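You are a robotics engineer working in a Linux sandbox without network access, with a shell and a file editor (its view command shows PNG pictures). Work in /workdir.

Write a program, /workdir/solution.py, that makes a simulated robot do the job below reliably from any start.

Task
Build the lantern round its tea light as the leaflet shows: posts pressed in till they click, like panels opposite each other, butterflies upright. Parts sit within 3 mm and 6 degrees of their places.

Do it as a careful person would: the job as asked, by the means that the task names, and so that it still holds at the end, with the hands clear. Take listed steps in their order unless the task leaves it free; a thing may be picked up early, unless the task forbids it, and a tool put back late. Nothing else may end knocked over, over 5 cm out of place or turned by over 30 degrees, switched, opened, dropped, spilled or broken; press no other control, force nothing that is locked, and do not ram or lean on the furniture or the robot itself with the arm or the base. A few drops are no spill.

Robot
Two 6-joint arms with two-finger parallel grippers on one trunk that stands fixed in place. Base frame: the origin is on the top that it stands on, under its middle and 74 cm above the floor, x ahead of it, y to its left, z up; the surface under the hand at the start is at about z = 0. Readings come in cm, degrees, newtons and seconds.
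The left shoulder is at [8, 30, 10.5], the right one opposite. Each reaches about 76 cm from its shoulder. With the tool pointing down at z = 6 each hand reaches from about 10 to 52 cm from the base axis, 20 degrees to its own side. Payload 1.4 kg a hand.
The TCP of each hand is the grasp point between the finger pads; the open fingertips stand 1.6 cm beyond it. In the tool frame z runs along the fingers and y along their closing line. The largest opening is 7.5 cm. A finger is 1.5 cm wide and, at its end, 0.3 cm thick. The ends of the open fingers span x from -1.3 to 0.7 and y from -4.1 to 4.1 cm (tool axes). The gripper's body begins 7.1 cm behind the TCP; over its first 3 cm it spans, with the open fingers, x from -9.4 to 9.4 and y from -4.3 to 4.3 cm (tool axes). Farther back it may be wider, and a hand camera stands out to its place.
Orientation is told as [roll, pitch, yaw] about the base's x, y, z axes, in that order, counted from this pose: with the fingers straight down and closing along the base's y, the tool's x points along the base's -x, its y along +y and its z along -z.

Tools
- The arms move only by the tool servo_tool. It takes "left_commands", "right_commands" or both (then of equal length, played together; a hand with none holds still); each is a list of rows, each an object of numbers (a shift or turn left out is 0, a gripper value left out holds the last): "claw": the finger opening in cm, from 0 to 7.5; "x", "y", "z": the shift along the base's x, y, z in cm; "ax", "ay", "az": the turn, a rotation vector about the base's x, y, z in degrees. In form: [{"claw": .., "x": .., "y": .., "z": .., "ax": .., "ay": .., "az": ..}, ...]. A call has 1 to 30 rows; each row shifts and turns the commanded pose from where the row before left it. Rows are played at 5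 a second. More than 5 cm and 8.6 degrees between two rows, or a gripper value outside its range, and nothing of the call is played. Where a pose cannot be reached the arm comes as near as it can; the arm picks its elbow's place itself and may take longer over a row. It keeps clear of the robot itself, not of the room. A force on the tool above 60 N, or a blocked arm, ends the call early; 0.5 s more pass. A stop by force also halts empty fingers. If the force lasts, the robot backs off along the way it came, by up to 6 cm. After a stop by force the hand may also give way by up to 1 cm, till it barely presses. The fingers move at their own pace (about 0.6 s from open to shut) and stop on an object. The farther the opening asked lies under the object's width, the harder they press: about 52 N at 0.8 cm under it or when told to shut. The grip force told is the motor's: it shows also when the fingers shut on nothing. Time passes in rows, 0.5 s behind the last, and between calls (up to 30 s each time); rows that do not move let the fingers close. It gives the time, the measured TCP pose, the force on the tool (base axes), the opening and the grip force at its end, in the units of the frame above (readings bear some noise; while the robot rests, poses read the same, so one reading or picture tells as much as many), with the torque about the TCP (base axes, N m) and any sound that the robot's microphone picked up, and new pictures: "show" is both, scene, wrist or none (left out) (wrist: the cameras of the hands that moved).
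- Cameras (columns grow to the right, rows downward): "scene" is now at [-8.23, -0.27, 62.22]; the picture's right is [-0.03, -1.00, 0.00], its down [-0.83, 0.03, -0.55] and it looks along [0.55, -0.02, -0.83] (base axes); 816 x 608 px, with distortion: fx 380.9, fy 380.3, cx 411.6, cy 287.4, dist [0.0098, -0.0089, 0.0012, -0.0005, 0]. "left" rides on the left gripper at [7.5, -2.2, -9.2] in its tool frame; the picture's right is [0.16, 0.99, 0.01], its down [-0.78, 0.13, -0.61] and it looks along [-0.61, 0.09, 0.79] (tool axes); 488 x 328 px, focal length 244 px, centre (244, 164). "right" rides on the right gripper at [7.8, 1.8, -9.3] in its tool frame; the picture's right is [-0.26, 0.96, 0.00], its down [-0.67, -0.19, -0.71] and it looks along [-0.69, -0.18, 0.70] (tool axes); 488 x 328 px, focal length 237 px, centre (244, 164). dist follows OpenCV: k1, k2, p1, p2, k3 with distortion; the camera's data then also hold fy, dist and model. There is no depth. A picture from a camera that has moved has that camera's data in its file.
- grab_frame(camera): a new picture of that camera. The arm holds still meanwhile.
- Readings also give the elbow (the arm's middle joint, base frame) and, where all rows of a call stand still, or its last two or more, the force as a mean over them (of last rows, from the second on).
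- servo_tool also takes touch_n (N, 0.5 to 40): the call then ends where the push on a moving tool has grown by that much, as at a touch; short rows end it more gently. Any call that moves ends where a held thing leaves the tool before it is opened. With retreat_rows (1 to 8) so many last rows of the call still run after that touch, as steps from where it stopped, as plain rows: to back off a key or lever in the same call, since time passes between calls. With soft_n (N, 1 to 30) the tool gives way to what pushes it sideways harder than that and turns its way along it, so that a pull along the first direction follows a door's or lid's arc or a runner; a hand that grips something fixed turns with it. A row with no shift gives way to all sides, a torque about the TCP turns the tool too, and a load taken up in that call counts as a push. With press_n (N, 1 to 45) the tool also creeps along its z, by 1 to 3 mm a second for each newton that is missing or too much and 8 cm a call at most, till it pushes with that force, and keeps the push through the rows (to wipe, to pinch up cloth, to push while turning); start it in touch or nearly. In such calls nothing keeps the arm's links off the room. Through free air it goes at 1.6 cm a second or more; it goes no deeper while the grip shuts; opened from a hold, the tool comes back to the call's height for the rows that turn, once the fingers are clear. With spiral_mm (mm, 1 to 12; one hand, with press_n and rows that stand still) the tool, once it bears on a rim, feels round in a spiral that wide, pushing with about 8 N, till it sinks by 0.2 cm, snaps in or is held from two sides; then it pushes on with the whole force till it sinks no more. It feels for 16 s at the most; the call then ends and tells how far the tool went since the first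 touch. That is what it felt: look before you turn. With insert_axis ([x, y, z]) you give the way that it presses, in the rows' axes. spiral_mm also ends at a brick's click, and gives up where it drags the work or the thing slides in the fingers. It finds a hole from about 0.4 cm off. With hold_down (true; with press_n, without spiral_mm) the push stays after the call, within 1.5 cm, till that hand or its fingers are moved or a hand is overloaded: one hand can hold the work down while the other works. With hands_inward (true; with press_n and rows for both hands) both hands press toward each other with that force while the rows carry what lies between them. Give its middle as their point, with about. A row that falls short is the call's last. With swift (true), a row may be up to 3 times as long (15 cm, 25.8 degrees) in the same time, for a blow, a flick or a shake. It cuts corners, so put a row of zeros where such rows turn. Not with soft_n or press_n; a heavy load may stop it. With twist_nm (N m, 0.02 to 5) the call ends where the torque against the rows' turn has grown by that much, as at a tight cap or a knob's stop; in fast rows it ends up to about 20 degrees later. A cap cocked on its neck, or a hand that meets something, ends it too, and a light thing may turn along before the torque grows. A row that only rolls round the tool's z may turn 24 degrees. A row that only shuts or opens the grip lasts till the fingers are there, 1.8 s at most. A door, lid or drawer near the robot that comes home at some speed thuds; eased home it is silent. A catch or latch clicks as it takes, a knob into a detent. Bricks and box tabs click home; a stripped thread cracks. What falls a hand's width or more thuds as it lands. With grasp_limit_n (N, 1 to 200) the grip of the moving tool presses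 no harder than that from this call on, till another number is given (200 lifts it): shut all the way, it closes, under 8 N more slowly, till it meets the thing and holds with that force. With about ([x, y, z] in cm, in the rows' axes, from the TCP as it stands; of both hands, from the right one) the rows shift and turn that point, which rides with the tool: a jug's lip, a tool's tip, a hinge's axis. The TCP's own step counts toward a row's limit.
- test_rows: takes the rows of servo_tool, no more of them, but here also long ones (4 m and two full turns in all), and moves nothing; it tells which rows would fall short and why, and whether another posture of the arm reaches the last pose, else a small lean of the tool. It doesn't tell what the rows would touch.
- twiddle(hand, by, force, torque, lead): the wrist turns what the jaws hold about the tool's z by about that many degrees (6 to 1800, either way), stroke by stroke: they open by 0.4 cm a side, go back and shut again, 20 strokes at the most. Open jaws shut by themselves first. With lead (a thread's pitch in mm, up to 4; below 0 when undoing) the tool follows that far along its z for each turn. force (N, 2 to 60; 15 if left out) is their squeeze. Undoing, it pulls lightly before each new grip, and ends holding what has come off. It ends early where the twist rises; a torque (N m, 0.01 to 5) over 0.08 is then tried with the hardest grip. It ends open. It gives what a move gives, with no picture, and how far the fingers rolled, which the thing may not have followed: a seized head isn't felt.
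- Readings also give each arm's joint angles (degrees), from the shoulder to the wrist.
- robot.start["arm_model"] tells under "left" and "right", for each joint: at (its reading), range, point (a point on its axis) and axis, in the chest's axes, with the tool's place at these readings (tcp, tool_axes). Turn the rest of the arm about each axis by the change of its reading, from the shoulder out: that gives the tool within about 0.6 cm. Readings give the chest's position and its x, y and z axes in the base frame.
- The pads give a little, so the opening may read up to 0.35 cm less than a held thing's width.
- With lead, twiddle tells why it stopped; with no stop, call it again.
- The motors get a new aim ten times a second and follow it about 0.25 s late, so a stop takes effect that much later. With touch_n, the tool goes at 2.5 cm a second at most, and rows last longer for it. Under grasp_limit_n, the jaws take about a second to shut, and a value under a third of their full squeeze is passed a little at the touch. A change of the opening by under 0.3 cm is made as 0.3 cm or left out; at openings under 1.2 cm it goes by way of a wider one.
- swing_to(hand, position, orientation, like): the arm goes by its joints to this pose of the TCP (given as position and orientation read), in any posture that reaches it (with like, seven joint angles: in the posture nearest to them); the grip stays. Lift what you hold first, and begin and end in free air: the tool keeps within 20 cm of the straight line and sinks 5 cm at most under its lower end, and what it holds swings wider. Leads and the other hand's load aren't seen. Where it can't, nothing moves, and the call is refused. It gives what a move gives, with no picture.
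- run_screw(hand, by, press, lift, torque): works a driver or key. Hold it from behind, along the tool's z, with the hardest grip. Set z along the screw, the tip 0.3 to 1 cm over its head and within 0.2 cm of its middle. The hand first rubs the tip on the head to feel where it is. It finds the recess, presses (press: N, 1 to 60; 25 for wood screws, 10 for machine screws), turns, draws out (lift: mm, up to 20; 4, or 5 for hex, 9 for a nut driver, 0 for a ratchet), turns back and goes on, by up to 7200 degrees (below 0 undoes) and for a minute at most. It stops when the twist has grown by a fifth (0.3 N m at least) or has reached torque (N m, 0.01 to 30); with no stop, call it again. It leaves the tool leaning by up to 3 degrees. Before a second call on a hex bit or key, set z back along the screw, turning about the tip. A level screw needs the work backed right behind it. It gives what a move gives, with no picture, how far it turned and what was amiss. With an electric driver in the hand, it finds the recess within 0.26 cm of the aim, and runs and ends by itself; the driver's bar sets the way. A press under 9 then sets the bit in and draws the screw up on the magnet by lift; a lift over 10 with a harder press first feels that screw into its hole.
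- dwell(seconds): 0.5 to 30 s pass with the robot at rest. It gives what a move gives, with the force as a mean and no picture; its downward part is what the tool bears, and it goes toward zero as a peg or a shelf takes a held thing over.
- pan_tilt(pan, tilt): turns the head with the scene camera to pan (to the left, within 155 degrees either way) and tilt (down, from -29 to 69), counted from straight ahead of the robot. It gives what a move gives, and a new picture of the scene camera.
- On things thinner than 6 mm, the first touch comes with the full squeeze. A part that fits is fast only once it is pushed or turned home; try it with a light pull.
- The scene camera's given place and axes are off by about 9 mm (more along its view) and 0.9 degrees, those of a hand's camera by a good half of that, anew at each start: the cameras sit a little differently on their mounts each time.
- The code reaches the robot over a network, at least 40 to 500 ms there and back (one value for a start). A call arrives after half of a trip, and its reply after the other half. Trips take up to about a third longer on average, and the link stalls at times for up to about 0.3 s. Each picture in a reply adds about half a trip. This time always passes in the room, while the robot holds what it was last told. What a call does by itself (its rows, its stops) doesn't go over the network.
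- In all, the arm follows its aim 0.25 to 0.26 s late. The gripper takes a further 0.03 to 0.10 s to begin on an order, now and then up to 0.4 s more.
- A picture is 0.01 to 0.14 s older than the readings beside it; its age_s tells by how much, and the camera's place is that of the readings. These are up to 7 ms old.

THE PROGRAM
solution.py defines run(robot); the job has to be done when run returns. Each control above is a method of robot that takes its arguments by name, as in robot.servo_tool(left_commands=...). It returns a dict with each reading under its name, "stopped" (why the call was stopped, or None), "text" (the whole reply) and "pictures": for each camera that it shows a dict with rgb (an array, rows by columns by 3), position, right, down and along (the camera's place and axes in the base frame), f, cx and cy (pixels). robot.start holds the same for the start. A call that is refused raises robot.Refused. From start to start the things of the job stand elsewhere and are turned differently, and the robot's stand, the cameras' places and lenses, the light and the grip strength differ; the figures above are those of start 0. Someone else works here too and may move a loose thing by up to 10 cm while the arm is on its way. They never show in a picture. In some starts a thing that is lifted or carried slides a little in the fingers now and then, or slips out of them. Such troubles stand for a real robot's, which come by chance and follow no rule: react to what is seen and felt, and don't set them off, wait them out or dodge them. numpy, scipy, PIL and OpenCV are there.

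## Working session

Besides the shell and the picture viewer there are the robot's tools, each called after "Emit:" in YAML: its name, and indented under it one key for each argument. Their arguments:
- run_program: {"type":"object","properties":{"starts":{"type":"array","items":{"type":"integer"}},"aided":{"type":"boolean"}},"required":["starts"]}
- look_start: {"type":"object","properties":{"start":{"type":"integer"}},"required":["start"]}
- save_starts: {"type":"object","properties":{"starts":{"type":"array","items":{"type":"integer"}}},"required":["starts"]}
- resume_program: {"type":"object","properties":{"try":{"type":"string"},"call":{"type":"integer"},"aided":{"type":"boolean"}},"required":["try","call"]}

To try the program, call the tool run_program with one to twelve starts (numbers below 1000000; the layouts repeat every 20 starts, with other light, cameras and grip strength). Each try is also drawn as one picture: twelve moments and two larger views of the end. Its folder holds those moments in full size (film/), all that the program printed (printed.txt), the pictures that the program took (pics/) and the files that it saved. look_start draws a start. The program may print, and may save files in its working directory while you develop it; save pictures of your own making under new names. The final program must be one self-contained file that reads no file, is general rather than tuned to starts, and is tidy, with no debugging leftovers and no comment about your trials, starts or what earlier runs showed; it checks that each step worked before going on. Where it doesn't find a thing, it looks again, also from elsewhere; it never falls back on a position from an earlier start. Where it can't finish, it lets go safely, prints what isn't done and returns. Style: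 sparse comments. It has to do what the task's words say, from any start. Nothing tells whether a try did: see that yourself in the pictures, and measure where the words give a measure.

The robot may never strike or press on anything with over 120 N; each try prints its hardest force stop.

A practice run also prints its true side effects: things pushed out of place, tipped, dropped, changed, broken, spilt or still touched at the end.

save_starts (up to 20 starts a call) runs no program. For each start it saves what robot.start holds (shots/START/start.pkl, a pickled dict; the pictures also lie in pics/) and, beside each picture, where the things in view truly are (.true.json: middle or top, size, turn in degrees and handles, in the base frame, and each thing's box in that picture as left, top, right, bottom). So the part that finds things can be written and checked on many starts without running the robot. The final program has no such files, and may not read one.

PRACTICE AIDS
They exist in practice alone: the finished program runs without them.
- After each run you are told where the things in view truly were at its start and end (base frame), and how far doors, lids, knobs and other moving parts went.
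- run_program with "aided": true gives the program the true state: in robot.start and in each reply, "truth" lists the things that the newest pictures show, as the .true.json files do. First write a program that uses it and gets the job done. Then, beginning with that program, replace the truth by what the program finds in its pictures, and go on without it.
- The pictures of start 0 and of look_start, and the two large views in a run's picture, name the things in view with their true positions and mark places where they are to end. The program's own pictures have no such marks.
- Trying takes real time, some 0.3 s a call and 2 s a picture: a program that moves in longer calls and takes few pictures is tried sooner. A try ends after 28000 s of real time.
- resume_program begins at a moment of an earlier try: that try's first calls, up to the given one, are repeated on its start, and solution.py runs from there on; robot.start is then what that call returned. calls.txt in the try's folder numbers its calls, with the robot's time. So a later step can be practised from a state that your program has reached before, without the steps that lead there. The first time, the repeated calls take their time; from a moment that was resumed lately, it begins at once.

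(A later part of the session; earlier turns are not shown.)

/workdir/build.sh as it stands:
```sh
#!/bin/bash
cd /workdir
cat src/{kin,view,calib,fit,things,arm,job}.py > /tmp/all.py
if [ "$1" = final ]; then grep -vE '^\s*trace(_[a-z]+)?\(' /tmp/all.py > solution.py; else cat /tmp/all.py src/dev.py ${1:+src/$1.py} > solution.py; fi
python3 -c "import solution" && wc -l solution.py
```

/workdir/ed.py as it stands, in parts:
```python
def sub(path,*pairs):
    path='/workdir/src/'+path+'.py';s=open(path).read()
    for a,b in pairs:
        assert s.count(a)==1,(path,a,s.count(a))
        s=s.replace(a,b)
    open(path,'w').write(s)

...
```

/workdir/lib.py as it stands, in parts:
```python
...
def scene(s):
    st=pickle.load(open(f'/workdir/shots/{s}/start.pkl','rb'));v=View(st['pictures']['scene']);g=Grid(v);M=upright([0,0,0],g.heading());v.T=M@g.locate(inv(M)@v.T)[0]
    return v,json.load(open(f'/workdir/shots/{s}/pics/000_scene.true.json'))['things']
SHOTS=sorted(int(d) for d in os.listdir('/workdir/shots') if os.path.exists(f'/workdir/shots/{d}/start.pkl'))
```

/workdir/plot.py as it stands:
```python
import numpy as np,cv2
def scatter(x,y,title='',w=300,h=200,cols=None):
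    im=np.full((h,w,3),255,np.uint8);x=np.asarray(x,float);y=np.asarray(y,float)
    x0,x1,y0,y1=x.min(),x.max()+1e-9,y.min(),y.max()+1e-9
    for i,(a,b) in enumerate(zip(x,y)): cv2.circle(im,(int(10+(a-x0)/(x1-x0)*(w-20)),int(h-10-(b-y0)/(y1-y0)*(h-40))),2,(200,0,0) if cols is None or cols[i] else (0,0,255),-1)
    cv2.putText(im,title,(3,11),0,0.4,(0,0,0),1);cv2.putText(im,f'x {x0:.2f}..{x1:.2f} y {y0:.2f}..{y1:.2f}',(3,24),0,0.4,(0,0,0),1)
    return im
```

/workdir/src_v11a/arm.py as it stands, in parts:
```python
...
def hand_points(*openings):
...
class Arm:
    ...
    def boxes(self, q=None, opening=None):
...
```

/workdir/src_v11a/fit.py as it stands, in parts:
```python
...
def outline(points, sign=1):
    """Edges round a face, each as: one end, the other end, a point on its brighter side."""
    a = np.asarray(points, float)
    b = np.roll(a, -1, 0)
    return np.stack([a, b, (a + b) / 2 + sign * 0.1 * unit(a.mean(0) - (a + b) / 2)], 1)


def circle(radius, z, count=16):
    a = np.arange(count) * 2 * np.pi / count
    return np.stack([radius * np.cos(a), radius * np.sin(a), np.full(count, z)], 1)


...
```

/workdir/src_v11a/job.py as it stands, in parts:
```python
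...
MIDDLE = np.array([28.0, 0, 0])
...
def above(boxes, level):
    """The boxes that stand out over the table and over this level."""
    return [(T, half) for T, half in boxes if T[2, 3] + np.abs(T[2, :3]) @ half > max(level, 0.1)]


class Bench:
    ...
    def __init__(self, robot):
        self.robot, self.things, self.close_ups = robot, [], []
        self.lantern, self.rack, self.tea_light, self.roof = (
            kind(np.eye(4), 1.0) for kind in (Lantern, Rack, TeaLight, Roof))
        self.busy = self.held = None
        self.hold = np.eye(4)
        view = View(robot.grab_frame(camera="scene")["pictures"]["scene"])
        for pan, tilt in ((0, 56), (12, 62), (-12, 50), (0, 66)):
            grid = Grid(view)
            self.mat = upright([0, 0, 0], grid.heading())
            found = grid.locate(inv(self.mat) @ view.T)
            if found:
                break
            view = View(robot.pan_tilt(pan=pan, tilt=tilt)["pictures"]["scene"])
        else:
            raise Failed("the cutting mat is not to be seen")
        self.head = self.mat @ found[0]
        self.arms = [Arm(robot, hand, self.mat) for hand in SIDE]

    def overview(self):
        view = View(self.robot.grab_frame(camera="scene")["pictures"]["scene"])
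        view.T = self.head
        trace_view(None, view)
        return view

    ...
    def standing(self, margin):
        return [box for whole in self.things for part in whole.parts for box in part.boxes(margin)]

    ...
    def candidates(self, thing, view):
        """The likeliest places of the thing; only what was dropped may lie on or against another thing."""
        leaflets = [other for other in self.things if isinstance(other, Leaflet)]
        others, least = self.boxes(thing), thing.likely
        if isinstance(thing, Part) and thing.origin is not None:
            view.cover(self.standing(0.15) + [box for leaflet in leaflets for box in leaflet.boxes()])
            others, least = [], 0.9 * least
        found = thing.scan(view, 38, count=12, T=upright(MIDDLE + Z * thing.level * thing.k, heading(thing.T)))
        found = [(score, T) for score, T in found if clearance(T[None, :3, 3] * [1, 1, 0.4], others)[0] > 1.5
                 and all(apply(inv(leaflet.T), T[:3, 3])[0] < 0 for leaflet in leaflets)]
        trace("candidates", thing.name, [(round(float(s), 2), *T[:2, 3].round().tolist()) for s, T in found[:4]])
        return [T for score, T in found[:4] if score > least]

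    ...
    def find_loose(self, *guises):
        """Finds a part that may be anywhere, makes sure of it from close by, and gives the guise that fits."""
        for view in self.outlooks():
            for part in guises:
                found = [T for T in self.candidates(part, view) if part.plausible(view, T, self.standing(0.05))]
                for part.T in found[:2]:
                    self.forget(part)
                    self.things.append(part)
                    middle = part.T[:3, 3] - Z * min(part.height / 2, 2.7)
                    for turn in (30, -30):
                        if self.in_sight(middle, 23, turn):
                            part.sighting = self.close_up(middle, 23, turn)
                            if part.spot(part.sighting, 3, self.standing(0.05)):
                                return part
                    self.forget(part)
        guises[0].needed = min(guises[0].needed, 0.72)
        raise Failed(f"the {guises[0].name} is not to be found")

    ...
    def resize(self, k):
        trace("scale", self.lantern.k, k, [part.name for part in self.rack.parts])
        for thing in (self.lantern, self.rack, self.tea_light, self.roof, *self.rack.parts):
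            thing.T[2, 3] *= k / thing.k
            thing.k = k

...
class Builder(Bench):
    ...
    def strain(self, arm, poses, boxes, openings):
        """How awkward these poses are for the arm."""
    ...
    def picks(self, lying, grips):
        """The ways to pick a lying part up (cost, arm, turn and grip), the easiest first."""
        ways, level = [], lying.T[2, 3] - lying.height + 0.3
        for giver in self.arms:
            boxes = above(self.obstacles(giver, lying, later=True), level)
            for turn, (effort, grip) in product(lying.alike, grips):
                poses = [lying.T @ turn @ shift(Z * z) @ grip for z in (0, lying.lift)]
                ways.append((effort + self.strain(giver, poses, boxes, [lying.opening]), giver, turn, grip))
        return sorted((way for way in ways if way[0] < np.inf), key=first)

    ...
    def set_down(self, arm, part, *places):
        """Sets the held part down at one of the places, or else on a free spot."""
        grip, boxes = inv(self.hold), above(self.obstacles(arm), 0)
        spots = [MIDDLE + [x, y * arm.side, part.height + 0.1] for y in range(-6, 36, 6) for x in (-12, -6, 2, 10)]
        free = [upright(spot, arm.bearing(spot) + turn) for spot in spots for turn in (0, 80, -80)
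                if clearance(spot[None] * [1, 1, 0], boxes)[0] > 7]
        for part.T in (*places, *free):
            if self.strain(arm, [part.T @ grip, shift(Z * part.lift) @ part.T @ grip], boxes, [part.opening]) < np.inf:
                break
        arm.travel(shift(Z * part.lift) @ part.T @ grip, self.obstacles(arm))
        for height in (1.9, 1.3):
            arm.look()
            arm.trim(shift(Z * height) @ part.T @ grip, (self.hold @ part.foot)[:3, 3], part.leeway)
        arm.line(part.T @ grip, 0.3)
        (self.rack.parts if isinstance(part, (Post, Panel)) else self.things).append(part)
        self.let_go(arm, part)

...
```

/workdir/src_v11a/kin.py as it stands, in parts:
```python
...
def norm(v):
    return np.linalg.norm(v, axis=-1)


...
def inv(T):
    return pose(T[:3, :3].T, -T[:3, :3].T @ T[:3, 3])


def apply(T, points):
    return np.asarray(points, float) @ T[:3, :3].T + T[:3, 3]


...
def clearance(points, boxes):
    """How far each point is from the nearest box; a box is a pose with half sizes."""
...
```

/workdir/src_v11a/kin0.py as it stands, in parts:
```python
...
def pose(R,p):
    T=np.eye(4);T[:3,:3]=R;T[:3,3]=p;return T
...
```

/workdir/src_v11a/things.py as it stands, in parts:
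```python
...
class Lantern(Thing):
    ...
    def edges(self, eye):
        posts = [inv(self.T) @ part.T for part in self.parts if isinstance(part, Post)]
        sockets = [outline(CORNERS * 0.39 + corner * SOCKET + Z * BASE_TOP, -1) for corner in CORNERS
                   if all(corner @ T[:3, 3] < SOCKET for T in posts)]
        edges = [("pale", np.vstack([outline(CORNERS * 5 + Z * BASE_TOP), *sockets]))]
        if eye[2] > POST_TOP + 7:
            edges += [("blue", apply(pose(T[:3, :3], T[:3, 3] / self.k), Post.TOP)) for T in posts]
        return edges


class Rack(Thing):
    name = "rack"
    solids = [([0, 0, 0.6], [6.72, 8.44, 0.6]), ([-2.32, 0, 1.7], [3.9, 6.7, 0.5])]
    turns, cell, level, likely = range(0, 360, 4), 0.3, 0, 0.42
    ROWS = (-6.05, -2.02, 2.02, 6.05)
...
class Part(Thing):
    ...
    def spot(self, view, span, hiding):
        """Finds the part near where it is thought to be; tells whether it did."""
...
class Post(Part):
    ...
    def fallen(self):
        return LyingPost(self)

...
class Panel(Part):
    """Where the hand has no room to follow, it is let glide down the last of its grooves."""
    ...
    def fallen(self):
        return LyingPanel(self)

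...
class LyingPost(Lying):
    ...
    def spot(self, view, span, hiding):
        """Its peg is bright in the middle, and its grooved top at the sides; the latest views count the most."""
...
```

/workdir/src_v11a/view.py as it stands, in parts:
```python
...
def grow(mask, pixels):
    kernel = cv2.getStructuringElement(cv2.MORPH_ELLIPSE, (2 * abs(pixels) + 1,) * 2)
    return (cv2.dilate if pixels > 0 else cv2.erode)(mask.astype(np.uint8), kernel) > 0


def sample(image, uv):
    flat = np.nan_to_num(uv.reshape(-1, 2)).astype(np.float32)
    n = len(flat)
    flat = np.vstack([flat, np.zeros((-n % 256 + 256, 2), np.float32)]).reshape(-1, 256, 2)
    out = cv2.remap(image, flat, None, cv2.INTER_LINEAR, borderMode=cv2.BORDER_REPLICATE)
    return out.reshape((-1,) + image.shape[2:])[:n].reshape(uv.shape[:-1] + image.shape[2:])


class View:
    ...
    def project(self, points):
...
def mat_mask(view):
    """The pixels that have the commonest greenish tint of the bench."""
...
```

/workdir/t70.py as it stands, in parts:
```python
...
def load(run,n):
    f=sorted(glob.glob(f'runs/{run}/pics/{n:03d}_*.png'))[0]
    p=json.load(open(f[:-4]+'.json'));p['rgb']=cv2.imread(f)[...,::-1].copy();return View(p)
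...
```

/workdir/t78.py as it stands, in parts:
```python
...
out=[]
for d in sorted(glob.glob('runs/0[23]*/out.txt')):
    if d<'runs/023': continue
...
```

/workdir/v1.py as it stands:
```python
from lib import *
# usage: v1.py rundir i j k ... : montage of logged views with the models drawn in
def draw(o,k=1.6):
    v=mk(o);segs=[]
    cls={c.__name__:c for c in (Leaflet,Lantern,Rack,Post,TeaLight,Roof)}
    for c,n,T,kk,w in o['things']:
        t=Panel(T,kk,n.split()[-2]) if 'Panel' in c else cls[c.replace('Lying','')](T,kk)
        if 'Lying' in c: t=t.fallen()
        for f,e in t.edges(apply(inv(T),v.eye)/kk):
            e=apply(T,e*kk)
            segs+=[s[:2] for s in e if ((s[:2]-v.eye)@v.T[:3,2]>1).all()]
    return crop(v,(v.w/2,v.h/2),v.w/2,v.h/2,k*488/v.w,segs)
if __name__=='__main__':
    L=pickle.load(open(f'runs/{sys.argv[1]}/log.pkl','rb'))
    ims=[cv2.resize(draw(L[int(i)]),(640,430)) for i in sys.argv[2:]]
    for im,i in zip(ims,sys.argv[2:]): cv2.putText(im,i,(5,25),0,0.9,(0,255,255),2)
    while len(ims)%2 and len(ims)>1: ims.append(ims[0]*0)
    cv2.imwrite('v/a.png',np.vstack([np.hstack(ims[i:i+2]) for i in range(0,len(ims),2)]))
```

View /workdir/v/b1.png

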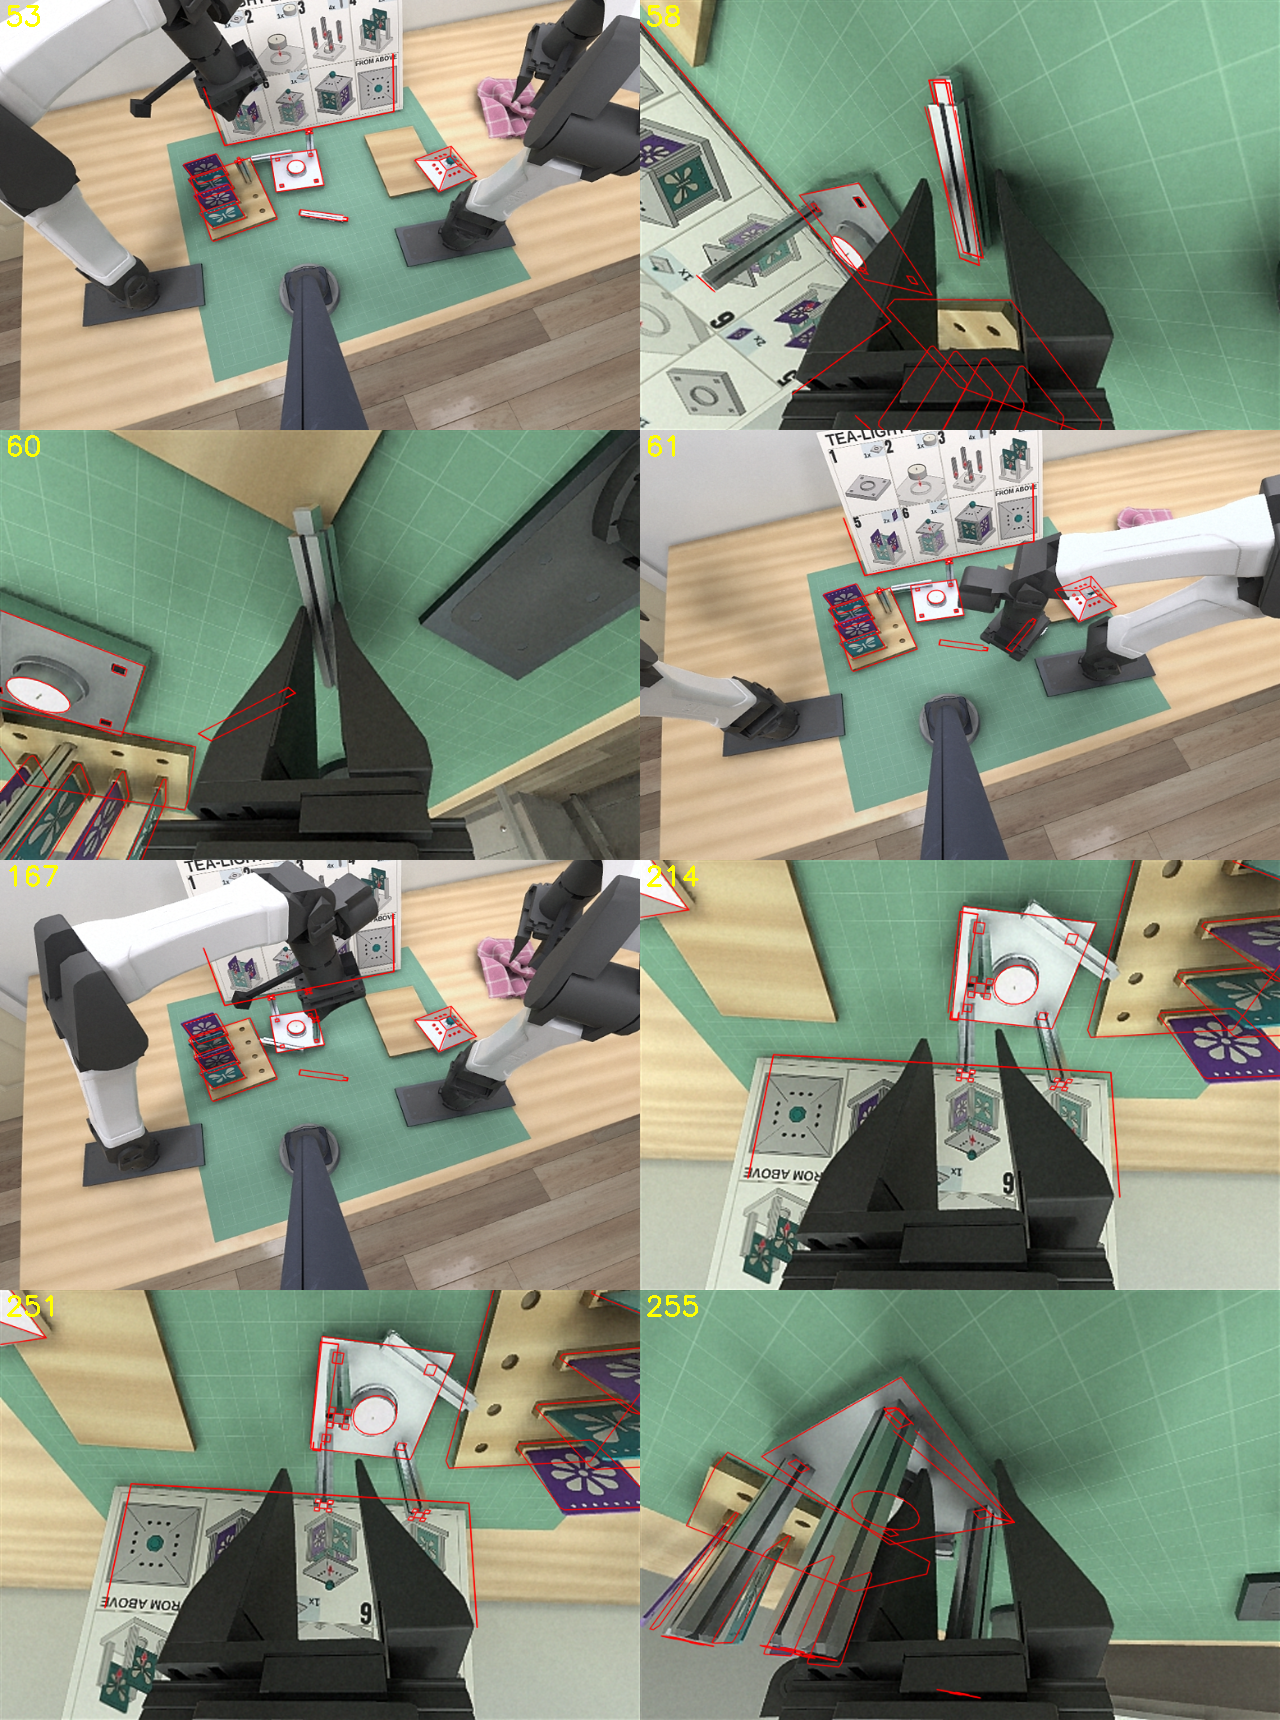

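```bash
cd /workdir && cat src/view.py src/fit.py; grep -n "def clearance" -A12 src/kin.py; cat lib.py ed.py
```

```text
# ---------------------------------------------------------------- pictures

PITCH = 2.0


def blur(image, sigma):
    return cv2.GaussianBlur(image, (0, 0), sigma)


def grow(mask, pixels):
    kernel = cv2.getStructuringElement(cv2.MORPH_ELLIPSE, (2 * abs(pixels) + 1,) * 2)
    return (cv2.dilate if pixels > 0 else cv2.erode)(mask.astype(np.uint8), kernel) > 0


def sample(image, uv):
    flat = np.nan_to_num(uv.reshape(-1, 2)).astype(np.float32)
    n = len(flat)
    flat = np.vstack([flat, np.zeros((-n % 256 + 256, 2), np.float32)]).reshape(-1, 256, 2)
    out = cv2.remap(image, flat, None, cv2.INTER_LINEAR, borderMode=cv2.BORDER_REPLICATE)
    return out.reshape((-1,) + image.shape[2:])[:n].reshape(uv.shape[:-1] + image.shape[2:])


class View:
    """A picture with its camera's pose T (axes: right, down, along)."""

    def __init__(self, picture):
        self.rgb = np.ascontiguousarray(picture["rgb"])
        self.h, self.w = self.rgb.shape[:2]
        self.f = picture["f"]
        self.K = np.array([[self.f, 0, picture["cx"] - 0.5],
                           [0, picture.get("fy", self.f), picture["cy"] - 0.5], [0, 0, 1]])
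        self.dist = np.array(picture.get("dist", np.zeros(5)), float)
        u, _, vt = np.linalg.svd(np.array([picture[k] for k in ("right", "down", "along")]).T)
        self.told = pose(u @ vt, picture["position"])
        self.T = self.tool = self.told
        self.located = True
        self.log = np.log(self.rgb.astype(np.float32) + 10)
        soft = blur(self.log, 0.8)
        self.colour = blur(self.rgb.astype(np.float32), 0.6)
        self.pale = self.colour @ np.float32([0.55, 0, 0.45])
        self.blue = self.colour @ np.float32([0, 0, 1])
        self.wood = self.colour @ np.float32([1, -0.3, -0.7])
        self.teal = self.colour @ np.float32([-1.3, 0.5, 0.5])
        self.purple = self.colour @ np.float32([0.35, -1.15, 0.65])
        self.dyed = np.maximum(self.teal, self.purple)
        self.hidden = np.zeros((self.h, self.w), np.float32)
        self.light = soft.mean(2)
        self.tint = np.dstack([soft[..., 1] - soft[..., 0], soft[..., 1] - soft[..., 2]])
        self.grey = -100 * norm(self.tint)

    @property
    def eye(self):
        return self.T[:3, 3]

    def project(self, points):
        c = (points - self.eye) @ self.T[:3, :3]
        xy = c[..., :2] / np.maximum(c[..., 2:], 0.1)
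        if self.dist.any():
            k1, k2, p1, p2, k3 = self.dist
            x, y = np.clip(xy[..., 0], -2, 2), np.clip(xy[..., 1], -2, 2)
            r = np.minimum(x * x + y * y, 3)
            xy = xy * (1 + r * (k1 + r * (k2 + r * k3)))[..., None] + np.stack(
                [2 * p1 * x * y + p2 * (r + 2 * x * x), p1 * (r + 2 * y * y) + 2 * p2 * x * y], -1)
        return xy * self.K[[0, 1], [0, 1]] + self.K[:2, 2]

    def bearings(self, uv):
        uv = np.asarray(uv, float)
        xy = cv2.undistortPoints(uv.reshape(-1, 1, 2), self.K, self.dist).reshape(uv.shape)
        return unit(np.concatenate([xy, np.ones_like(xy[..., :1])], -1))

    def on_mat(self, uv):
        d = self.bearings(uv) @ self.T[:3, :3].T
        return self.eye - d * self.eye[2] / np.minimum(d[..., 2:], -1e-3)

    def inside(self, uv, margin=2):
        return ((uv >= margin) & (uv <= np.array([self.w, self.h]) - 1 - margin)).all(-1)

    def cover(self, boxes):
        """Blanks out what the boxes hide."""
        for T, half in boxes:
            corners = np.clip(self.project(apply(T, block(0, half))), -9999, 9999)
            cv2.fillConvexPoly(self.hidden, cv2.convexHull(corners.round().astype(np.int32)), 1)

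    def shows(self, points):
        uv = self.project(points)
        clear = (sample(self.hidden, uv) < 0.5) | (apply(inv(self.tool), points)[..., 0] > 0.6)
        return clear & self.inside(uv, 3) & ((points - self.eye) @ self.T[:3, 2] > 1)


def mat_mask(view):
    """The pixels that have the commonest greenish tint of the bench."""
    tint = blur(view.tint, 1.2)
    v, u = np.mgrid[0:view.h:4, 0:view.w:4]
    near = norm(view.on_mat(np.dstack([u, v])) - [25, 0, 0]) < 32
    green = near & (tint[v, u, 0] > 0.08) & (tint[v, u, 0] < 0.95) & (view.light[v, u] > np.log(62))
    if green.sum() < 100:
        return np.zeros((view.h, view.w), bool)
    counts, ea, eb = np.histogram2d(*tint[v, u][green].T, bins=100, range=[[-1.5, 1.5]] * 2)
    i, j = np.unravel_index(np.argmax(blur(counts, 1.0)), counts.shape)
    commonest = np.array([ea[i], eb[j]]) + 0.015
    return norm(tint - commonest) < 0.09 + 0.1 * commonest[0]


def thin_lines(view, mask):
    """Points on the thin bright lines within the mask, and the lines' directions there."""
    image = blur(view.log.mean(2), 0.9)
    gx, gy, xx, yy, xy = (cv2.Sobel(image, cv2.CV_32F, *order) / scale for order, scale in
                          (((1, 0), 8), ((0, 1), 8), ((2, 0), 4), ((0, 2), 4), ((1, 1), 4)))
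    sine, cosine = -2 * blur(xy, 1.5), blur(yy - xx, 1.5)
    angle = 0.5 * np.arctan2(sine, cosine)
    nx, ny = np.cos(angle), np.sin(angle)
    curve = -(xx * nx * nx + 2 * xy * nx * ny + yy * ny * ny)
    step = (gx * nx + gy * ny) / np.maximum(curve, 1e-6)
    ridge = grow(mask, -2) & (curve > 0.003) & (curve < 0.09) & (np.abs(step) < 0.55)
    ridge = np.pad(ridge[2:-2, 2:-2], 2)
    if ridge.sum() < 150:
        return np.zeros((2, 0, 2))
    strength = np.hypot(sine, cosine) * curve
    v, u = np.nonzero(ridge & (strength > np.percentile(strength[ridge], 35)))
    n = np.stack([nx[v, u], ny[v, u]], 1)
    uv, along = np.stack([u, v], 1) + n * step[v, u, None], n[:, ::-1] * [1, -1]
    # Unlike grain, a line goes on to either side.
    bends = sample(np.dstack([xx, 2 * xy, yy]), uv + np.multiply.outer([-7, -4, 4, 7], along)).mean(0)
    lasting = -(bends * n[:, [0, 0, 1]] * n[:, [0, 1, 1]]).sum(1) > 0.3 * curve[v, u]
    return uv[lasting], along[lasting]


class Grid:
    """The lines of the cutting mat in one picture; they tell where its camera truly is."""

    def __init__(self, view):
        self.view = view
        self.rays = self.normals = np.zeros((0, 3))
        uv, along = thin_lines(view, mat_mask(view))
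        if len(uv) >= 100:
            self.rays = view.bearings(uv)
            self.normals = unit(np.cross(self.rays, view.bearings(uv + along)))
            some = self.rays[::10]
            self.plainest = some[np.argmax((some @ self.rays.T > 0.985).sum(1) * (some @ view.T[2, :3]) ** 4)]

    def crossings(self, T, within):
        """Where the lines' points lie on the mat, within so many degrees of its plainest patch."""
        d, n = self.rays @ T[:3, :3].T, np.abs(self.normals @ T[:2, :3].T)
        keep = (d[:, 2] < -0.35) & (n.min(1) < 0.25 * n.max(1))
        keep &= self.rays @ self.plainest > np.cos(np.radians(within))
        d, axis = d[keep], np.argmax(n[keep], 1)
        far = -T[2, 3] / d[:, 2]
        return d, axis, far, T[axis, 3] + far * d[np.arange(len(d)), axis]

    def lock(self, T, stretch, turns=(0.0,), within=180):
        """The height, heading and phase near T at which the lines fall in step."""
        best = (-1.0, T)
        scales = np.exp(np.arange(-stretch, stretch, 0.006))
        for turn in turns:
            R = rot(Z * turn) @ T[:3, :3]
            d, axis, _, u = self.crossings(pose(R, [0, 0, T[2, 3]]), within)
            every = max(1, len(u) // 2000)
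            d, axis, u = d[::every], axis[::every], u[::every]
            waves = np.exp(2j * np.pi / PITCH * np.outer(scales, u)) * d[:, 2] ** 2
            sums = np.stack([waves[:, axis == k].sum(1) for k in (0, 1)], 1)
            k = np.argmax(np.abs(sums).sum(1))
            if np.abs(sums[k]).sum() > best[0]:
                xy = T[:2, 3] + wrap(-np.angle(sums[k]) * PITCH / (2 * np.pi) - T[:2, 3], PITCH)
                best = (np.abs(sums[k]).sum(), pose(R, np.r_[xy, T[2, 3] * scales[k]]))
        return best[1]

    def refine(self, T, within=180):
        """The pose that puts the lines on the lattice, its information and the share that fits."""
        for width in (2.5, 2.0, 1.5, 1.2, 1.0, 0.8, 0.6, 0.5, 0.5):
            d, axis, far, u = self.crossings(T, within)
            m = np.eye(3)[axis]
            m[:, 2] = -d[np.arange(len(d)), axis] / d[:, 2]
            pixels = self.view.f / (far * norm(m))
            r = wrap(u, PITCH) * pixels
            J = np.hstack([m, np.radians(far[:, None] * np.cross(d, m))]) * pixels[:, None]
            w = np.exp(-0.5 * (r / np.minimum(width, 0.17 * PITCH * pixels)) ** 2) * (PITCH * pixels > 5)
            H = (J.T * w) @ J
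            T = nudge(T, np.linalg.solve(H + np.eye(6), -(J.T * w) @ r))
        wide = PITCH * pixels > 5
        hits = (np.abs(r) < 0.6) - 1.2 / (PITCH * pixels)
        share = min(hits[wide & (axis == k)].sum() / ((wide & (axis == k)).sum() + 60) for k in (0, 1))
        return T, H, share

    def locate(self, T):
        """The camera's pose in the mat's frame, begun from T, with its information; or None."""
        if not len(self.rays):
            return None
        found = self.refine(self.lock(T, 0.04))
        if found[2] < 0.6:
            other = [self.lock(T, 0.16, range(-10, 11, 2), 10)]
            for within in (10, 14, 20, 30, 180):
                other = self.refine(other[0], within)
            found = max(found, other, key=lambda f: f[2])
        found[0][:2, 3] = T[:2, 3] + wrap(found[0][:2, 3] - T[:2, 3], PITCH)
        return found if found[2] > 0.45 else None

    def heading(self):
        n = self.normals @ self.view.T[:3, :3].T
        return np.degrees(np.angle(np.exp(4j * np.arctan2(n[:, 1], n[:, 0])).sum())) / 4


# ---------------------------------------------------------------- fitting edge models

CORNERS = np.array([[1.0, 1, 0], [-1, 1, 0], [-1, -1, 0], [1, -1, 0]])


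def outline(points, sign=1):
    """Edges round a face, each as: one end, the other end, a point on its brighter side."""
    a = np.asarray(points, float)
    b = np.roll(a, -1, 0)
    return np.stack([a, b, (a + b) / 2 + sign * 0.1 * unit(a.mean(0) - (a + b) / 2)], 1)


def circle(radius, z, count=16):
    a = np.arange(count) * 2 * np.pi / count
    return np.stack([radius * np.cos(a), radius * np.sin(a), np.full(count, z)], 1)


def silhouette(eye, corners):
    """The edges that bound a convex body as the eye sees it, each with the body's middle as third point."""
    middle = corners.mean(0)
    rays = (corners - eye) @ np.linalg.svd([middle - eye])[2].T
    ring = corners[cv2.convexHull(np.float32(rays[:, 1:] / rays[:, :1]), returnPoints=False).ravel()]
    return np.stack([ring, np.roll(ring, -1, 0), np.broadcast_to(middle, ring.shape)], 1)


def behind(eye, points, boxes):
    """Which points a box hides from the eye."""
    hidden = np.zeros(len(points), bool)
    for T, half in boxes:
        e, p = apply(inv(T), eye), apply(inv(T), points)
        d = np.where(np.abs(p - e) < 1e-9, 1e-9, p - e)
        a, b = (-np.asarray(half) - e) / d, (np.asarray(half) - e) / d
        enter, leave = np.minimum(a, b).max(1), np.maximum(a, b).min(1)
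        hidden |= (enter < leave) & (enter < 0.998) & (leave > 0)
    return hidden


class Sight:
    """The edges of a model (a function of its parameters) as one view should show them."""

    CONTRAST = 6.0

    def __init__(self, view, edges, image, boxes=None):
        self.view, self.edges, self.image, self.boxes = view, edges, image, boxes

    def points(self, x):
        edges = self.edges(x)[self.edge]
        return edges[:, 0] + self.along[:, None] * (edges[:, 1] - edges[:, 0])

    def lay(self, x):
        view = self.view
        ends = view.project(self.edges(x))
        counts = np.clip(np.round(norm(ends[:, 1] - ends[:, 0]) / 2.0 - 0.5), 1, 40).astype(int)
        self.edge = np.repeat(np.arange(len(ends)), counts)
        self.along = np.concatenate([(np.arange(n) + 1) / (n + 1) for n in counts])
        normal = unit(ends[:, 1] - ends[:, 0])[:, ::-1] * [1, -1]
        normal *= np.where(((ends[:, 2] - ends[:, 0]) * normal).sum(1) < 0, -1, 1)[:, None]
        points = self.points(x)
        uv = view.project(points)
        keep = view.shows(points)
        if self.boxes:
            keep &= ~behind(view.eye, points, self.boxes(x))
        self.edge, self.along, self.uv = self.edge[keep], self.along[keep], uv[keep]
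        self.normal = normal[self.edge]

    def slopes(self, uv, normal):
        d = sample(self.image, uv + 0.7 * normal) - sample(self.image, uv - 0.7 * normal)
        return d if self.image.ndim == 2 else norm(d)

    def support(self, x):
        s = self.slopes(self.view.project(self.points(x)), self.normal)
        return s / (np.abs(s) + 2 * self.CONTRAST)

    def match(self, x, reach):
        self.lay(x)
        steps = np.arange(-np.ceil(2 * reach) - 1, np.ceil(2 * reach) + 2) / 2
        normal = self.normal[:, None]
        s = self.slopes(self.uv[:, None] + steps[:, None] * normal, normal)
        before, here, after = s[:, :-2], s[:, 1:-1], s[:, 2:]
        peaks = (here >= before) & (here > after) & (here > self.CONTRAST)
        score = peaks * np.sqrt(np.abs(here)) * np.exp(-0.5 * (steps[1:-1] / reach) ** 2)
        at = np.arange(len(s)), np.argmax(score, 1)
        fine = 0.25 * (after - before)[at] / np.maximum((2 * here - before - after)[at], 1e-6)
        self.found = self.uv + (steps[1:-1][at[1]] + np.clip(fine, -0.5, 0.5))[:, None] * self.normal
        self.weight = peaks[at] * np.abs(here[at]) / (np.abs(here[at]) + self.CONTRAST)

    def misses(self, x):
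        return ((self.view.project(self.points(x)) - self.found) * self.normal).sum(1)


class Fit:
    """Draws a model's edges onto those in the pictures; x is held to its start by the given spread."""

    def __init__(self, sights, start, spread, reaches):
        x = start = np.array(start, float)
        n = len(x)
        hold = np.r_[spread, [0.4] * len(sights)] ** -2.0
        bleed = np.zeros(len(sights))
        for reach in reaches:
            rows, misses = [], []
            for k, s in enumerate(sights):
                s.match(x, reach)
                r = s.misses(x)
                J = np.zeros((len(r), len(hold)))
                for i in range(n):
                    J[:, i] = (s.misses(x + 1e-3 * np.eye(n)[i]) - r) / 1e-3
                J[:, n + k] = s.image.ndim == 2
                rows.append(J)
                misses.append(r)
            J, r0 = np.vstack(rows), np.concatenate(misses)
            weight = np.concatenate([s.weight for s in sights])
            step = np.r_[np.zeros(n), bleed]
            for width in (0.8, 0.6, 0.45, 0.35):
                r = r0 + J @ step
                w = 3 * weight / (1 + (r / (width * reach)) ** 2) ** 2
                H = (J.T * w) @ J + np.diag(hold)
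                step -= np.linalg.solve(H, (J.T * w) @ r + hold * (step + np.r_[x - start, 0 * bleed]))
            x, bleed = x + step[:n], step[n:]
        good = (weight > 0) & (np.abs(r0 + J @ step) < 0.8)
        self.x, self.cover = x, np.linalg.inv(H)[:n, :n]
        self.count, self.share = int(good.sum()), good.sum() / (len(good) + 3)


def best_fit(fits):
    return max(fits, key=lambda fit: fit.share)


103:def clearance(points, boxes):
104-    """How far each point is from the nearest box; a box is a pose with half sizes."""
105-    least = np.full(len(points), 99.0)
106-    for T, half in boxes:
107-        d = np.abs(apply(inv(T), points)) - half
108-        least = np.minimum(least, norm(np.maximum(d, 0)) + np.minimum(d.max(1), 0))
109-    return least
110-
111-
112-def chain(side, q):
113-    """Joint places, joint axes and the tool's pose."""
114-    axes = (-side * Z, Y, Y, Y, -side * X, -side * Z)
115-    R, p = np.eye(3), np.array([6.0, 30.0 * side, 10.5])
exec(''.join(open(f'/workdir/src/{n}.py').read() for n in ('kin','view','calib','fit','things','arm','job','dev')))
import pickle,time,json,glob,os,sys
from plot import scatter
np.set_printoptions(linewidth=200,suppress=True,precision=2)
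def mk(o):
    v=View(o['pic']);v.T=o['T']
    if 'mount' in o: v.tool=o['T']@inv(o['mount'])
    return v
def crop(v,c,hw,hh,k,segs=(),pts=(),gain=1.0,cols=None):
    M=np.array([[k,0,(hw-c[0])*k],[0,k,(hh-c[1])*k]],float)
    im=cv2.warpAffine(np.clip(v.rgb[...,::-1]*gain,0,255).astype(np.uint8),M,(int(2*hw*k),int(2*hh*k)),flags=cv2.INTER_CUBIC)
    f=lambda uv:tuple(np.clip((M@np.r_[uv,1])*16,-1e6,1e6).astype(int).tolist())
    for s in segs:
        a,b=v.project(np.array(s));cv2.line(im,f(a),f(b),(0,0,255),1,cv2.LINE_AA,4)
    for p in pts: cv2.circle(im,f(p),16,(0,255,255),-1,cv2.LINE_AA,4)
    return im
def scene(s):
    st=pickle.load(open(f'/workdir/shots/{s}/start.pkl','rb'));v=View(st['pictures']['scene']);g=Grid(v);M=upright([0,0,0],g.heading());v.T=M@g.locate(inv(M)@v.T)[0]
    return v,json.load(open(f'/workdir/shots/{s}/pics/000_scene.true.json'))['things']
SHOTS=sorted(int(d) for d in os.listdir('/workdir/shots') if os.path.exists(f'/workdir/shots/{d}/start.pkl'))
def sub(path,*pairs):
    path='/workdir/src/'+path+'.py';s=open(path).read()
    for a,b in pairs:
        assert s.count(a)==1,(path,a,s.count(a))
        s=s.replace(a,b)
    open(path,'w').write(s)

def swap(path,a,b,new):
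    path='/workdir/src/'+path+'.py';s=open(path).read()
    i=s.index(a);j=s.index(b,i) if b else len(s)
    open(path,'w').write(s[:i]+new+s[j:])
```

```bash
cd /workdir && cat > t83.py <<'E'
from lib import *
import re
cls={c.__name__:c for c in (Leaflet,Lantern,Rack,Post,TeaLight,Roof)}
def things(o):
    ly=None;bx=[]
    for c,n,T,kk,w in o['things']:
        if c=='LyingPost': ly=(T,kk);continue
        if 'Lying' in c: continue
        t=Panel(T,kk,n.split()[-2]) if 'Panel' in c else cls[c](T,kk)
        bx+=t.boxes()
    return ly,bx
for d in sorted(glob.glob('runs/037_*')+glob.glob('runs/035_*')):
    L=pickle.load(open(d+'/log.pkl','rb'));v=0;o=d[5:]+': '
    for l in open(d+'/out.txt'):
        if l.startswith('view'): v=int(l.split()[1])
        if l.startswith('spot fallen post'):
            s=float(l.split()[3])
            if s>0.72 and v+1<len(L):
                ly,bx=things(L[v+1])
                if ly:
                    c=clearance(apply(ly[0],np.linspace([-4,0,-.648],[4,0,-.648],17)*ly[1]),bx).min()
                    if c<1: o+=f' [{v} {s:.2f} c{c:.2f}]'
        if l.startswith('shut') and o[-1]==']': o+=' '+l.strip()
    print(o)
E
python3 t83.py
```

```text
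035_start147:  [46 0.92 c0.99] [53 0.97 c0.95] [54 0.97 c0.96]
037_start123:  [78 0.97 c0.36] [79 0.95 c0.50] [80 0.97 c0.48] [81 0.73 c0.48] shut 1.27
037_start124:  [53 0.97 c0.48] [54 0.93 c0.22] [55 0.93 c0.20] [56 0.93 c0.21] shut 1.33 [70 0.97 c0.72] [71 0.97 c0.11] [72 0.95 c0.09] [73 0.87 c-0.02] [74 0.84 c-0.05] shut 1.29
037_start129:  [92 0.93 c0.03] [93 0.79 c0.03] [94 0.91 c0.96] [95 0.95 c0.55] shut 1.36
037_start134:  [49 0.82 c0.13] [50 0.89 c0.58] [51 0.87 c0.59] shut 1.71 [56 0.86 c0.03] [57 0.89 c0.57] [58 0.75 c0.57] [59 0.82 c0.29] shut 1.27 [90 0.95 c-0.26] [91 0.96 c-0.44] [92 0.96 c-0.48] [93 0.83 c-0.43] shut 1.28
037_start135:  [62 0.80 c0.04] [63 0.84 c0.30] [64 0.84 c0.43] [65 0.96 c0.62] [66 0.79 c0.62] shut 1.22 [114 0.96 c0.92] [115 0.94 c0.53] [116 0.96 c0.55] [117 0.87 c0.60] [132 0.95 c0.73] [133 0.94 c0.52] [134 0.96 c0.50] [135 0.94 c0.31] shut 1.22 [205 0.75 c-0.69] [214 0.94 c0.14] [215 0.95 c-0.41] [251 0.95 c0.16] [252 0.93 c-0.30] shut 1.15
037_start147:  [104 0.93 c0.97] [105 0.90 c0.39] [106 0.95 c0.44] [107 0.92 c0.59] shut 1.22
```

```bash
cd /workdir && cat > t84.py <<'E'
from lib import *
ims=[]
for s in SHOTS[:20]:
    v,th=scene(s);m=np.float32(grow(grow(mat_mask(v),2),-2));im=v.rgb[...,::-1].copy();im[m<0.5]//=2
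    n=0
    for y in range(-30,36,6):
        for x in (-12,-6,2,10):
            p=MIDDLE+[x,y,0];sh=sample(m,v.project(p+circle(5.5,0))).mean()
            cv2.circle(im,tuple(v.project(p).astype(int).tolist()),5,(0,255,255) if sh>0.97 else (0,0,255),-1);n+=sh>0.97
    print(s,n,end='; ');ims.append(cv2.resize(im[60:480,150:700],(330,252)))
cv2.imwrite('v/a.png',np.vstack([np.hstack(ims[i:i+4]) for i in range(0,12,4)]))
E
python3 t84.py
```

```text
0 3; 1 1; 2 5; 3 2; 4 3; 5 2; 6 0; 7 7; 8 0; 9 4; 10 4; 11 2; 12 5; 13 10; 14 4; 15 2; 16 7; 17 4; 19 2; 20 5; 
```

View /workdir/v/a.png

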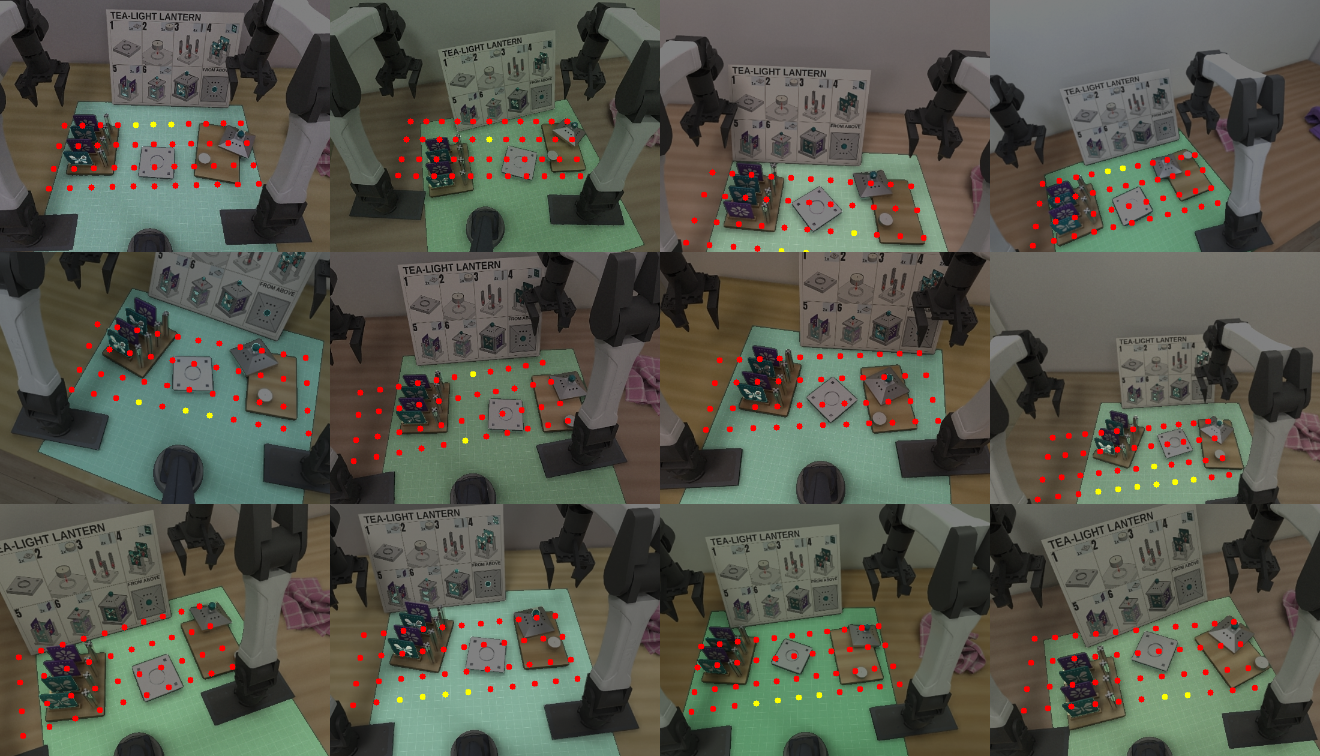

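```bash
cd /workdir && sed -i "s/if 'Lying' in c: continue/if 'Lying' in c or w!='base': continue/" t83.py && python3 t83.py; python3 v1.py 037_start135 171 205 213 250 && cp v/a.png v/b1.png
```

```text
035_start147:  [46 0.92 c0.99] [53 0.97 c0.95] [54 0.97 c0.96]
037_start123: 
037_start124: 
037_start129: 
037_start134:  [49 0.82 c0.13] [50 0.89 c0.67] [51 0.87 c0.71] shut 1.71 [56 0.86 c0.03] [57 0.89 c0.73] [58 0.75 c0.73] [59 0.82 c0.29] shut 1.27
037_start135:  [62 0.80 c0.04] [63 0.84 c0.30] [64 0.84 c0.43] [65 0.96 c0.62] [66 0.79 c0.62] shut 1.22 [114 0.96 c0.92] shut 1.22 [205 0.75 c-0.69] [214 0.94 c0.14] [215 0.95 c-0.41] [251 0.95 c0.16] [252 0.93 c-0.30] shut 1.15
037_start147:  [104 0.93 c0.97] [105 0.90 c0.39] [106 0.95 c0.44] [107 0.92 c0.59] shut 1.22
```

View /workdir/v/b1.png

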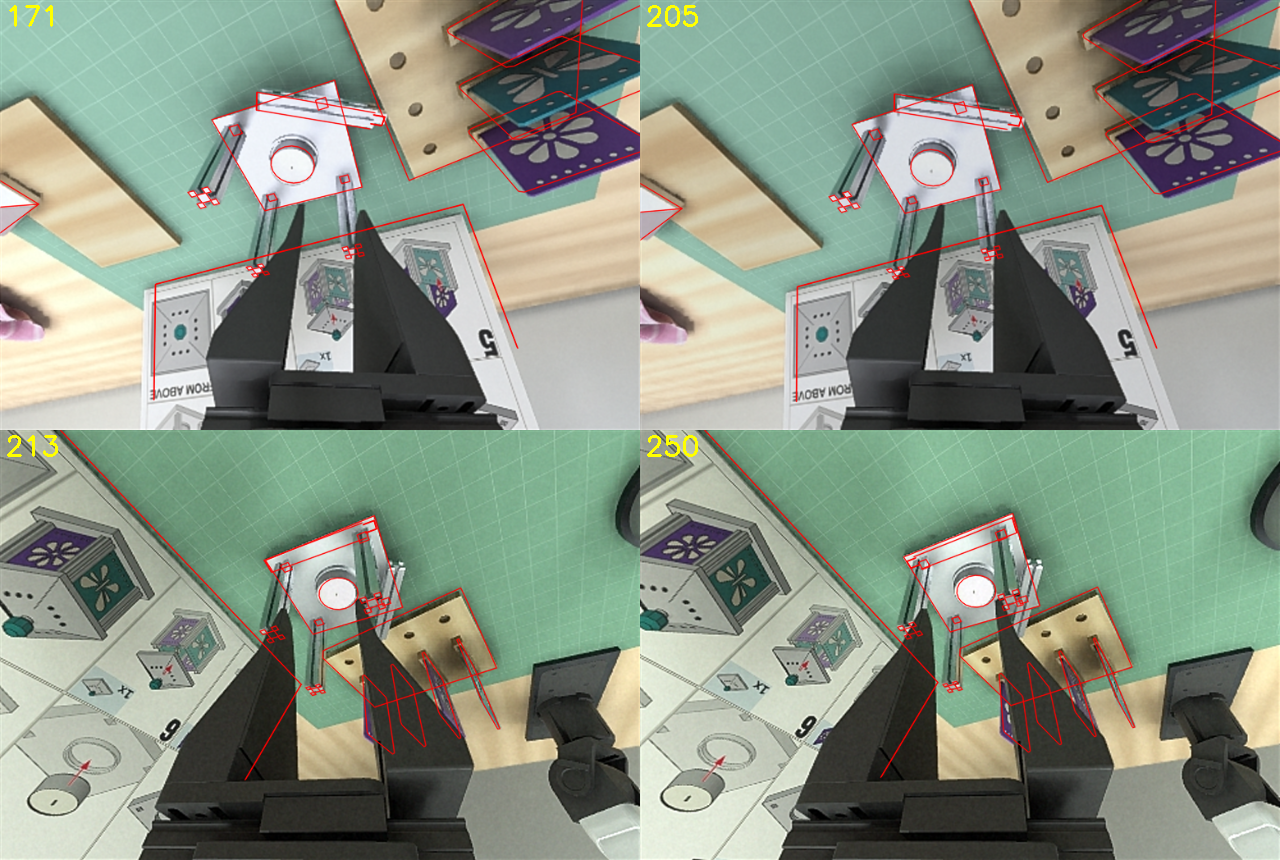

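```bash
cd /workdir && diff -rq src src_v11a; cat > e3.py <<'E'
from ed import *
sub('things',
('''            edges += [("blue", apply(pose(T[:3, :3], T[:3, 3] / self.k), Post.TOP)) for T in posts]
        return edges
''','''            edges += [("blue", apply(pose(T[:3, :3], T[:3, 3] / self.k), Post.TOP)) for T in posts]
        return edges

    def mimics(self, thing, T):
        """Whether what looks like a fallen post at T is only the bright strip along the base's rim."""
        ends = apply(inv(self.T) @ T, np.outer([4.4, -4.4], X) * self.k)[:, :2]
        return isinstance(thing, LyingPost) and norm(np.abs(ends) - 4.4 * self.k).max() < 0.9
'''))
sub('job',
('''        self.head = self.mat @ found[0]
''','''        view.T, self.first_view = self.mat @ found[0], view
'''),
('''        view.T = self.head
''','''        view.T = self.first_view.T
'''),
('''        found = [(score, T) for score, T in found if clearance(T[None, :3, 3] * [1, 1, 0.4], others)[0] > 1.5
''','''        found = [(score, T) for score, T in found if clearance(T[None, :3, 3] * [1, 1, 0.4], others)[0] > 1.5
                 and not self.lantern.mimics(thing, T)
'''),
('''                            if part.spot(part.sighting, 3, self.standing(0.05)):
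                                return part
''','''                            seen = part.spot(part.sighting, 3, self.standing(0.05))
                            if seen and not self.lantern.mimics(part, part.T):
                                return part
'''),
('''        guises[0].needed = min(guises[0].needed, 0.72)
''','''        if guises[0].needed > 0.7:
            guises[0].needed -= 0.08
'''),
('''        ways, level = [], lying.T[2, 3] - lying.height + 0.3
''','''        ways, level = [], lying.T[2, 3] - lying.height + 0.3
        openings = (lying.opening, lying.width - 1)
'''),
('''self.strain(giver, poses, boxes, [lying.opening]), giver''','''self.strain(giver, poses, boxes, openings), giver'''),
('''        """Sets the held part down at one of the places, or else on a free spot."""''',
 '''        """Sets the held part down at one of the places, or else on a free spot of the mat."""'''),
('''                if clearance(spot[None] * [1, 1, 0], boxes)[0] > 7]
''','''                if clearance(spot[None] * [1, 1, 0], boxes)[0] > 7]
        bare = np.float32(grow(grow(mat_mask(self.first_view), 2), -8))
        free.sort(key=lambda T: -sample(bare, self.first_view.project(apply(T, part.outline()) * [1, 1, 0])).mean())
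'''))
E
python3 e3.py && grep -n "self.head" src/*.py; ./build.sh final && python3 lint.py
cat > t85.py <<'E'
from lib import *
for d in sorted(glob.glob('runs/037_*')+glob.glob('runs/035_*')):
    L=pickle.load(open(d+'/log.pkl','rb'));o=d[5:]+': '
    for i,e in enumerate(L):
        la=[Lantern(T,k) for c,n,T,k,w in e['things'] if c=='Lantern']
        for c,n,T,k,w in e['things']:
            if c=='LyingPost' and la[0].mimics(Post(T,k).fallen(),T): o+=f' {i}'
    print(o)
E
python3 t85.py
```

```text
2295 solution.py
never read [('run', 2281), ('_', 494)]
unused in plausible {'T', 'hiding'}
unused in odd_grips {'boxes'}
default never passed __init__ k
035_start147: 
037_start123: 
037_start124: 
037_start129: 
037_start134: 
037_start135:  213 214 215 216 217 218 219 220 250 251 252 253 254 255
037_start147: 
```

```bash
cd /workdir && cat > t86.py <<'E'
from lib import *
cls={c.__name__:c for c in (Leaflet,Lantern,Rack,Post,TeaLight,Roof)}
for d in sorted(glob.glob('runs/0[23]*')):
    if not os.path.exists(d+'/log.pkl') or 'fallen' not in open(d+'/out.txt').read(): continue
    try: L=pickle.load(open(d+'/log.pkl','rb'))
    except Exception: continue
    v=0;o='';last=''
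    for l in open(d+'/out.txt'):
        if l.startswith('view'): v=int(l.split()[1])
        if l.startswith('spot'): last=l
        if l.startswith('at ') and 'fallen' in last:
            ly=None;bx=[]
            for c,n,T,kk,w in L[v]['things']:
                t=Panel(T,kk,n.split()[-2]) if 'Panel' in c else cls[c.replace('Lying','')](T,kk)
                if 'Lying' in c: ly=t.fallen();ly.T=T
                else: bx+=t.boxes()
            if ly is None: continue
            tool=L[v]['T']@inv(L[v]['mount']);bx=above(bx,ly.T[2,3]-ly.height+0.3)
            a,b=[clearance(apply(tool,hand_points(op)),bx).min() for op in (ly.opening,ly.width-1)]
            if b<0.6: o+=f' [{v} {ly.name[-5:]} {a:.2f} {b:.2f}]'
            else: o+='.'
    print(d[5:],o)
E
python3 t86.py
```

```text
021_start0  [65  post -0.22 -0.22] [114 panel 0.39 0.25]
021_start3 . [158 panel 0.27 0.27].
022_start1 
022_start12 .....
022_start14 
022_start17 .
022_start2 
022_start7 .
027_start1 .
027_start12 . [96 panel 0.26 0.26]...... [171 panel 0.59 0.59]
027_start14 .. [127 panel 0.47 0.58] [133 panel 0.12 0.12] [140 panel 0.49 0.60] [146 panel 0.06 0.06] [153 panel 0.44 0.44]...... [221 panel 0.99 0.59].
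027_start3 .
027_start7 . [293 panel -0.01 -0.01]
027_start9  [103  post -0.28 -0.28] [110  post 0.02 0.02]
028_start88 
035_start147 ..
036_start140  [107  post 0.20 0.20]..
037_start123 . [60  post 0.12 0.12]..........
037_start124  [46  post -0.25 -0.25] [57  post 0.35 -0.01]......
037_start129  [96  post 0.13 0.13].
037_start134 .....
037_start135 .. [67  post -0.14 0.47].. [136  post 0.56 0.56].. [255  post 0.04 -0.42]
037_start147 .....
```

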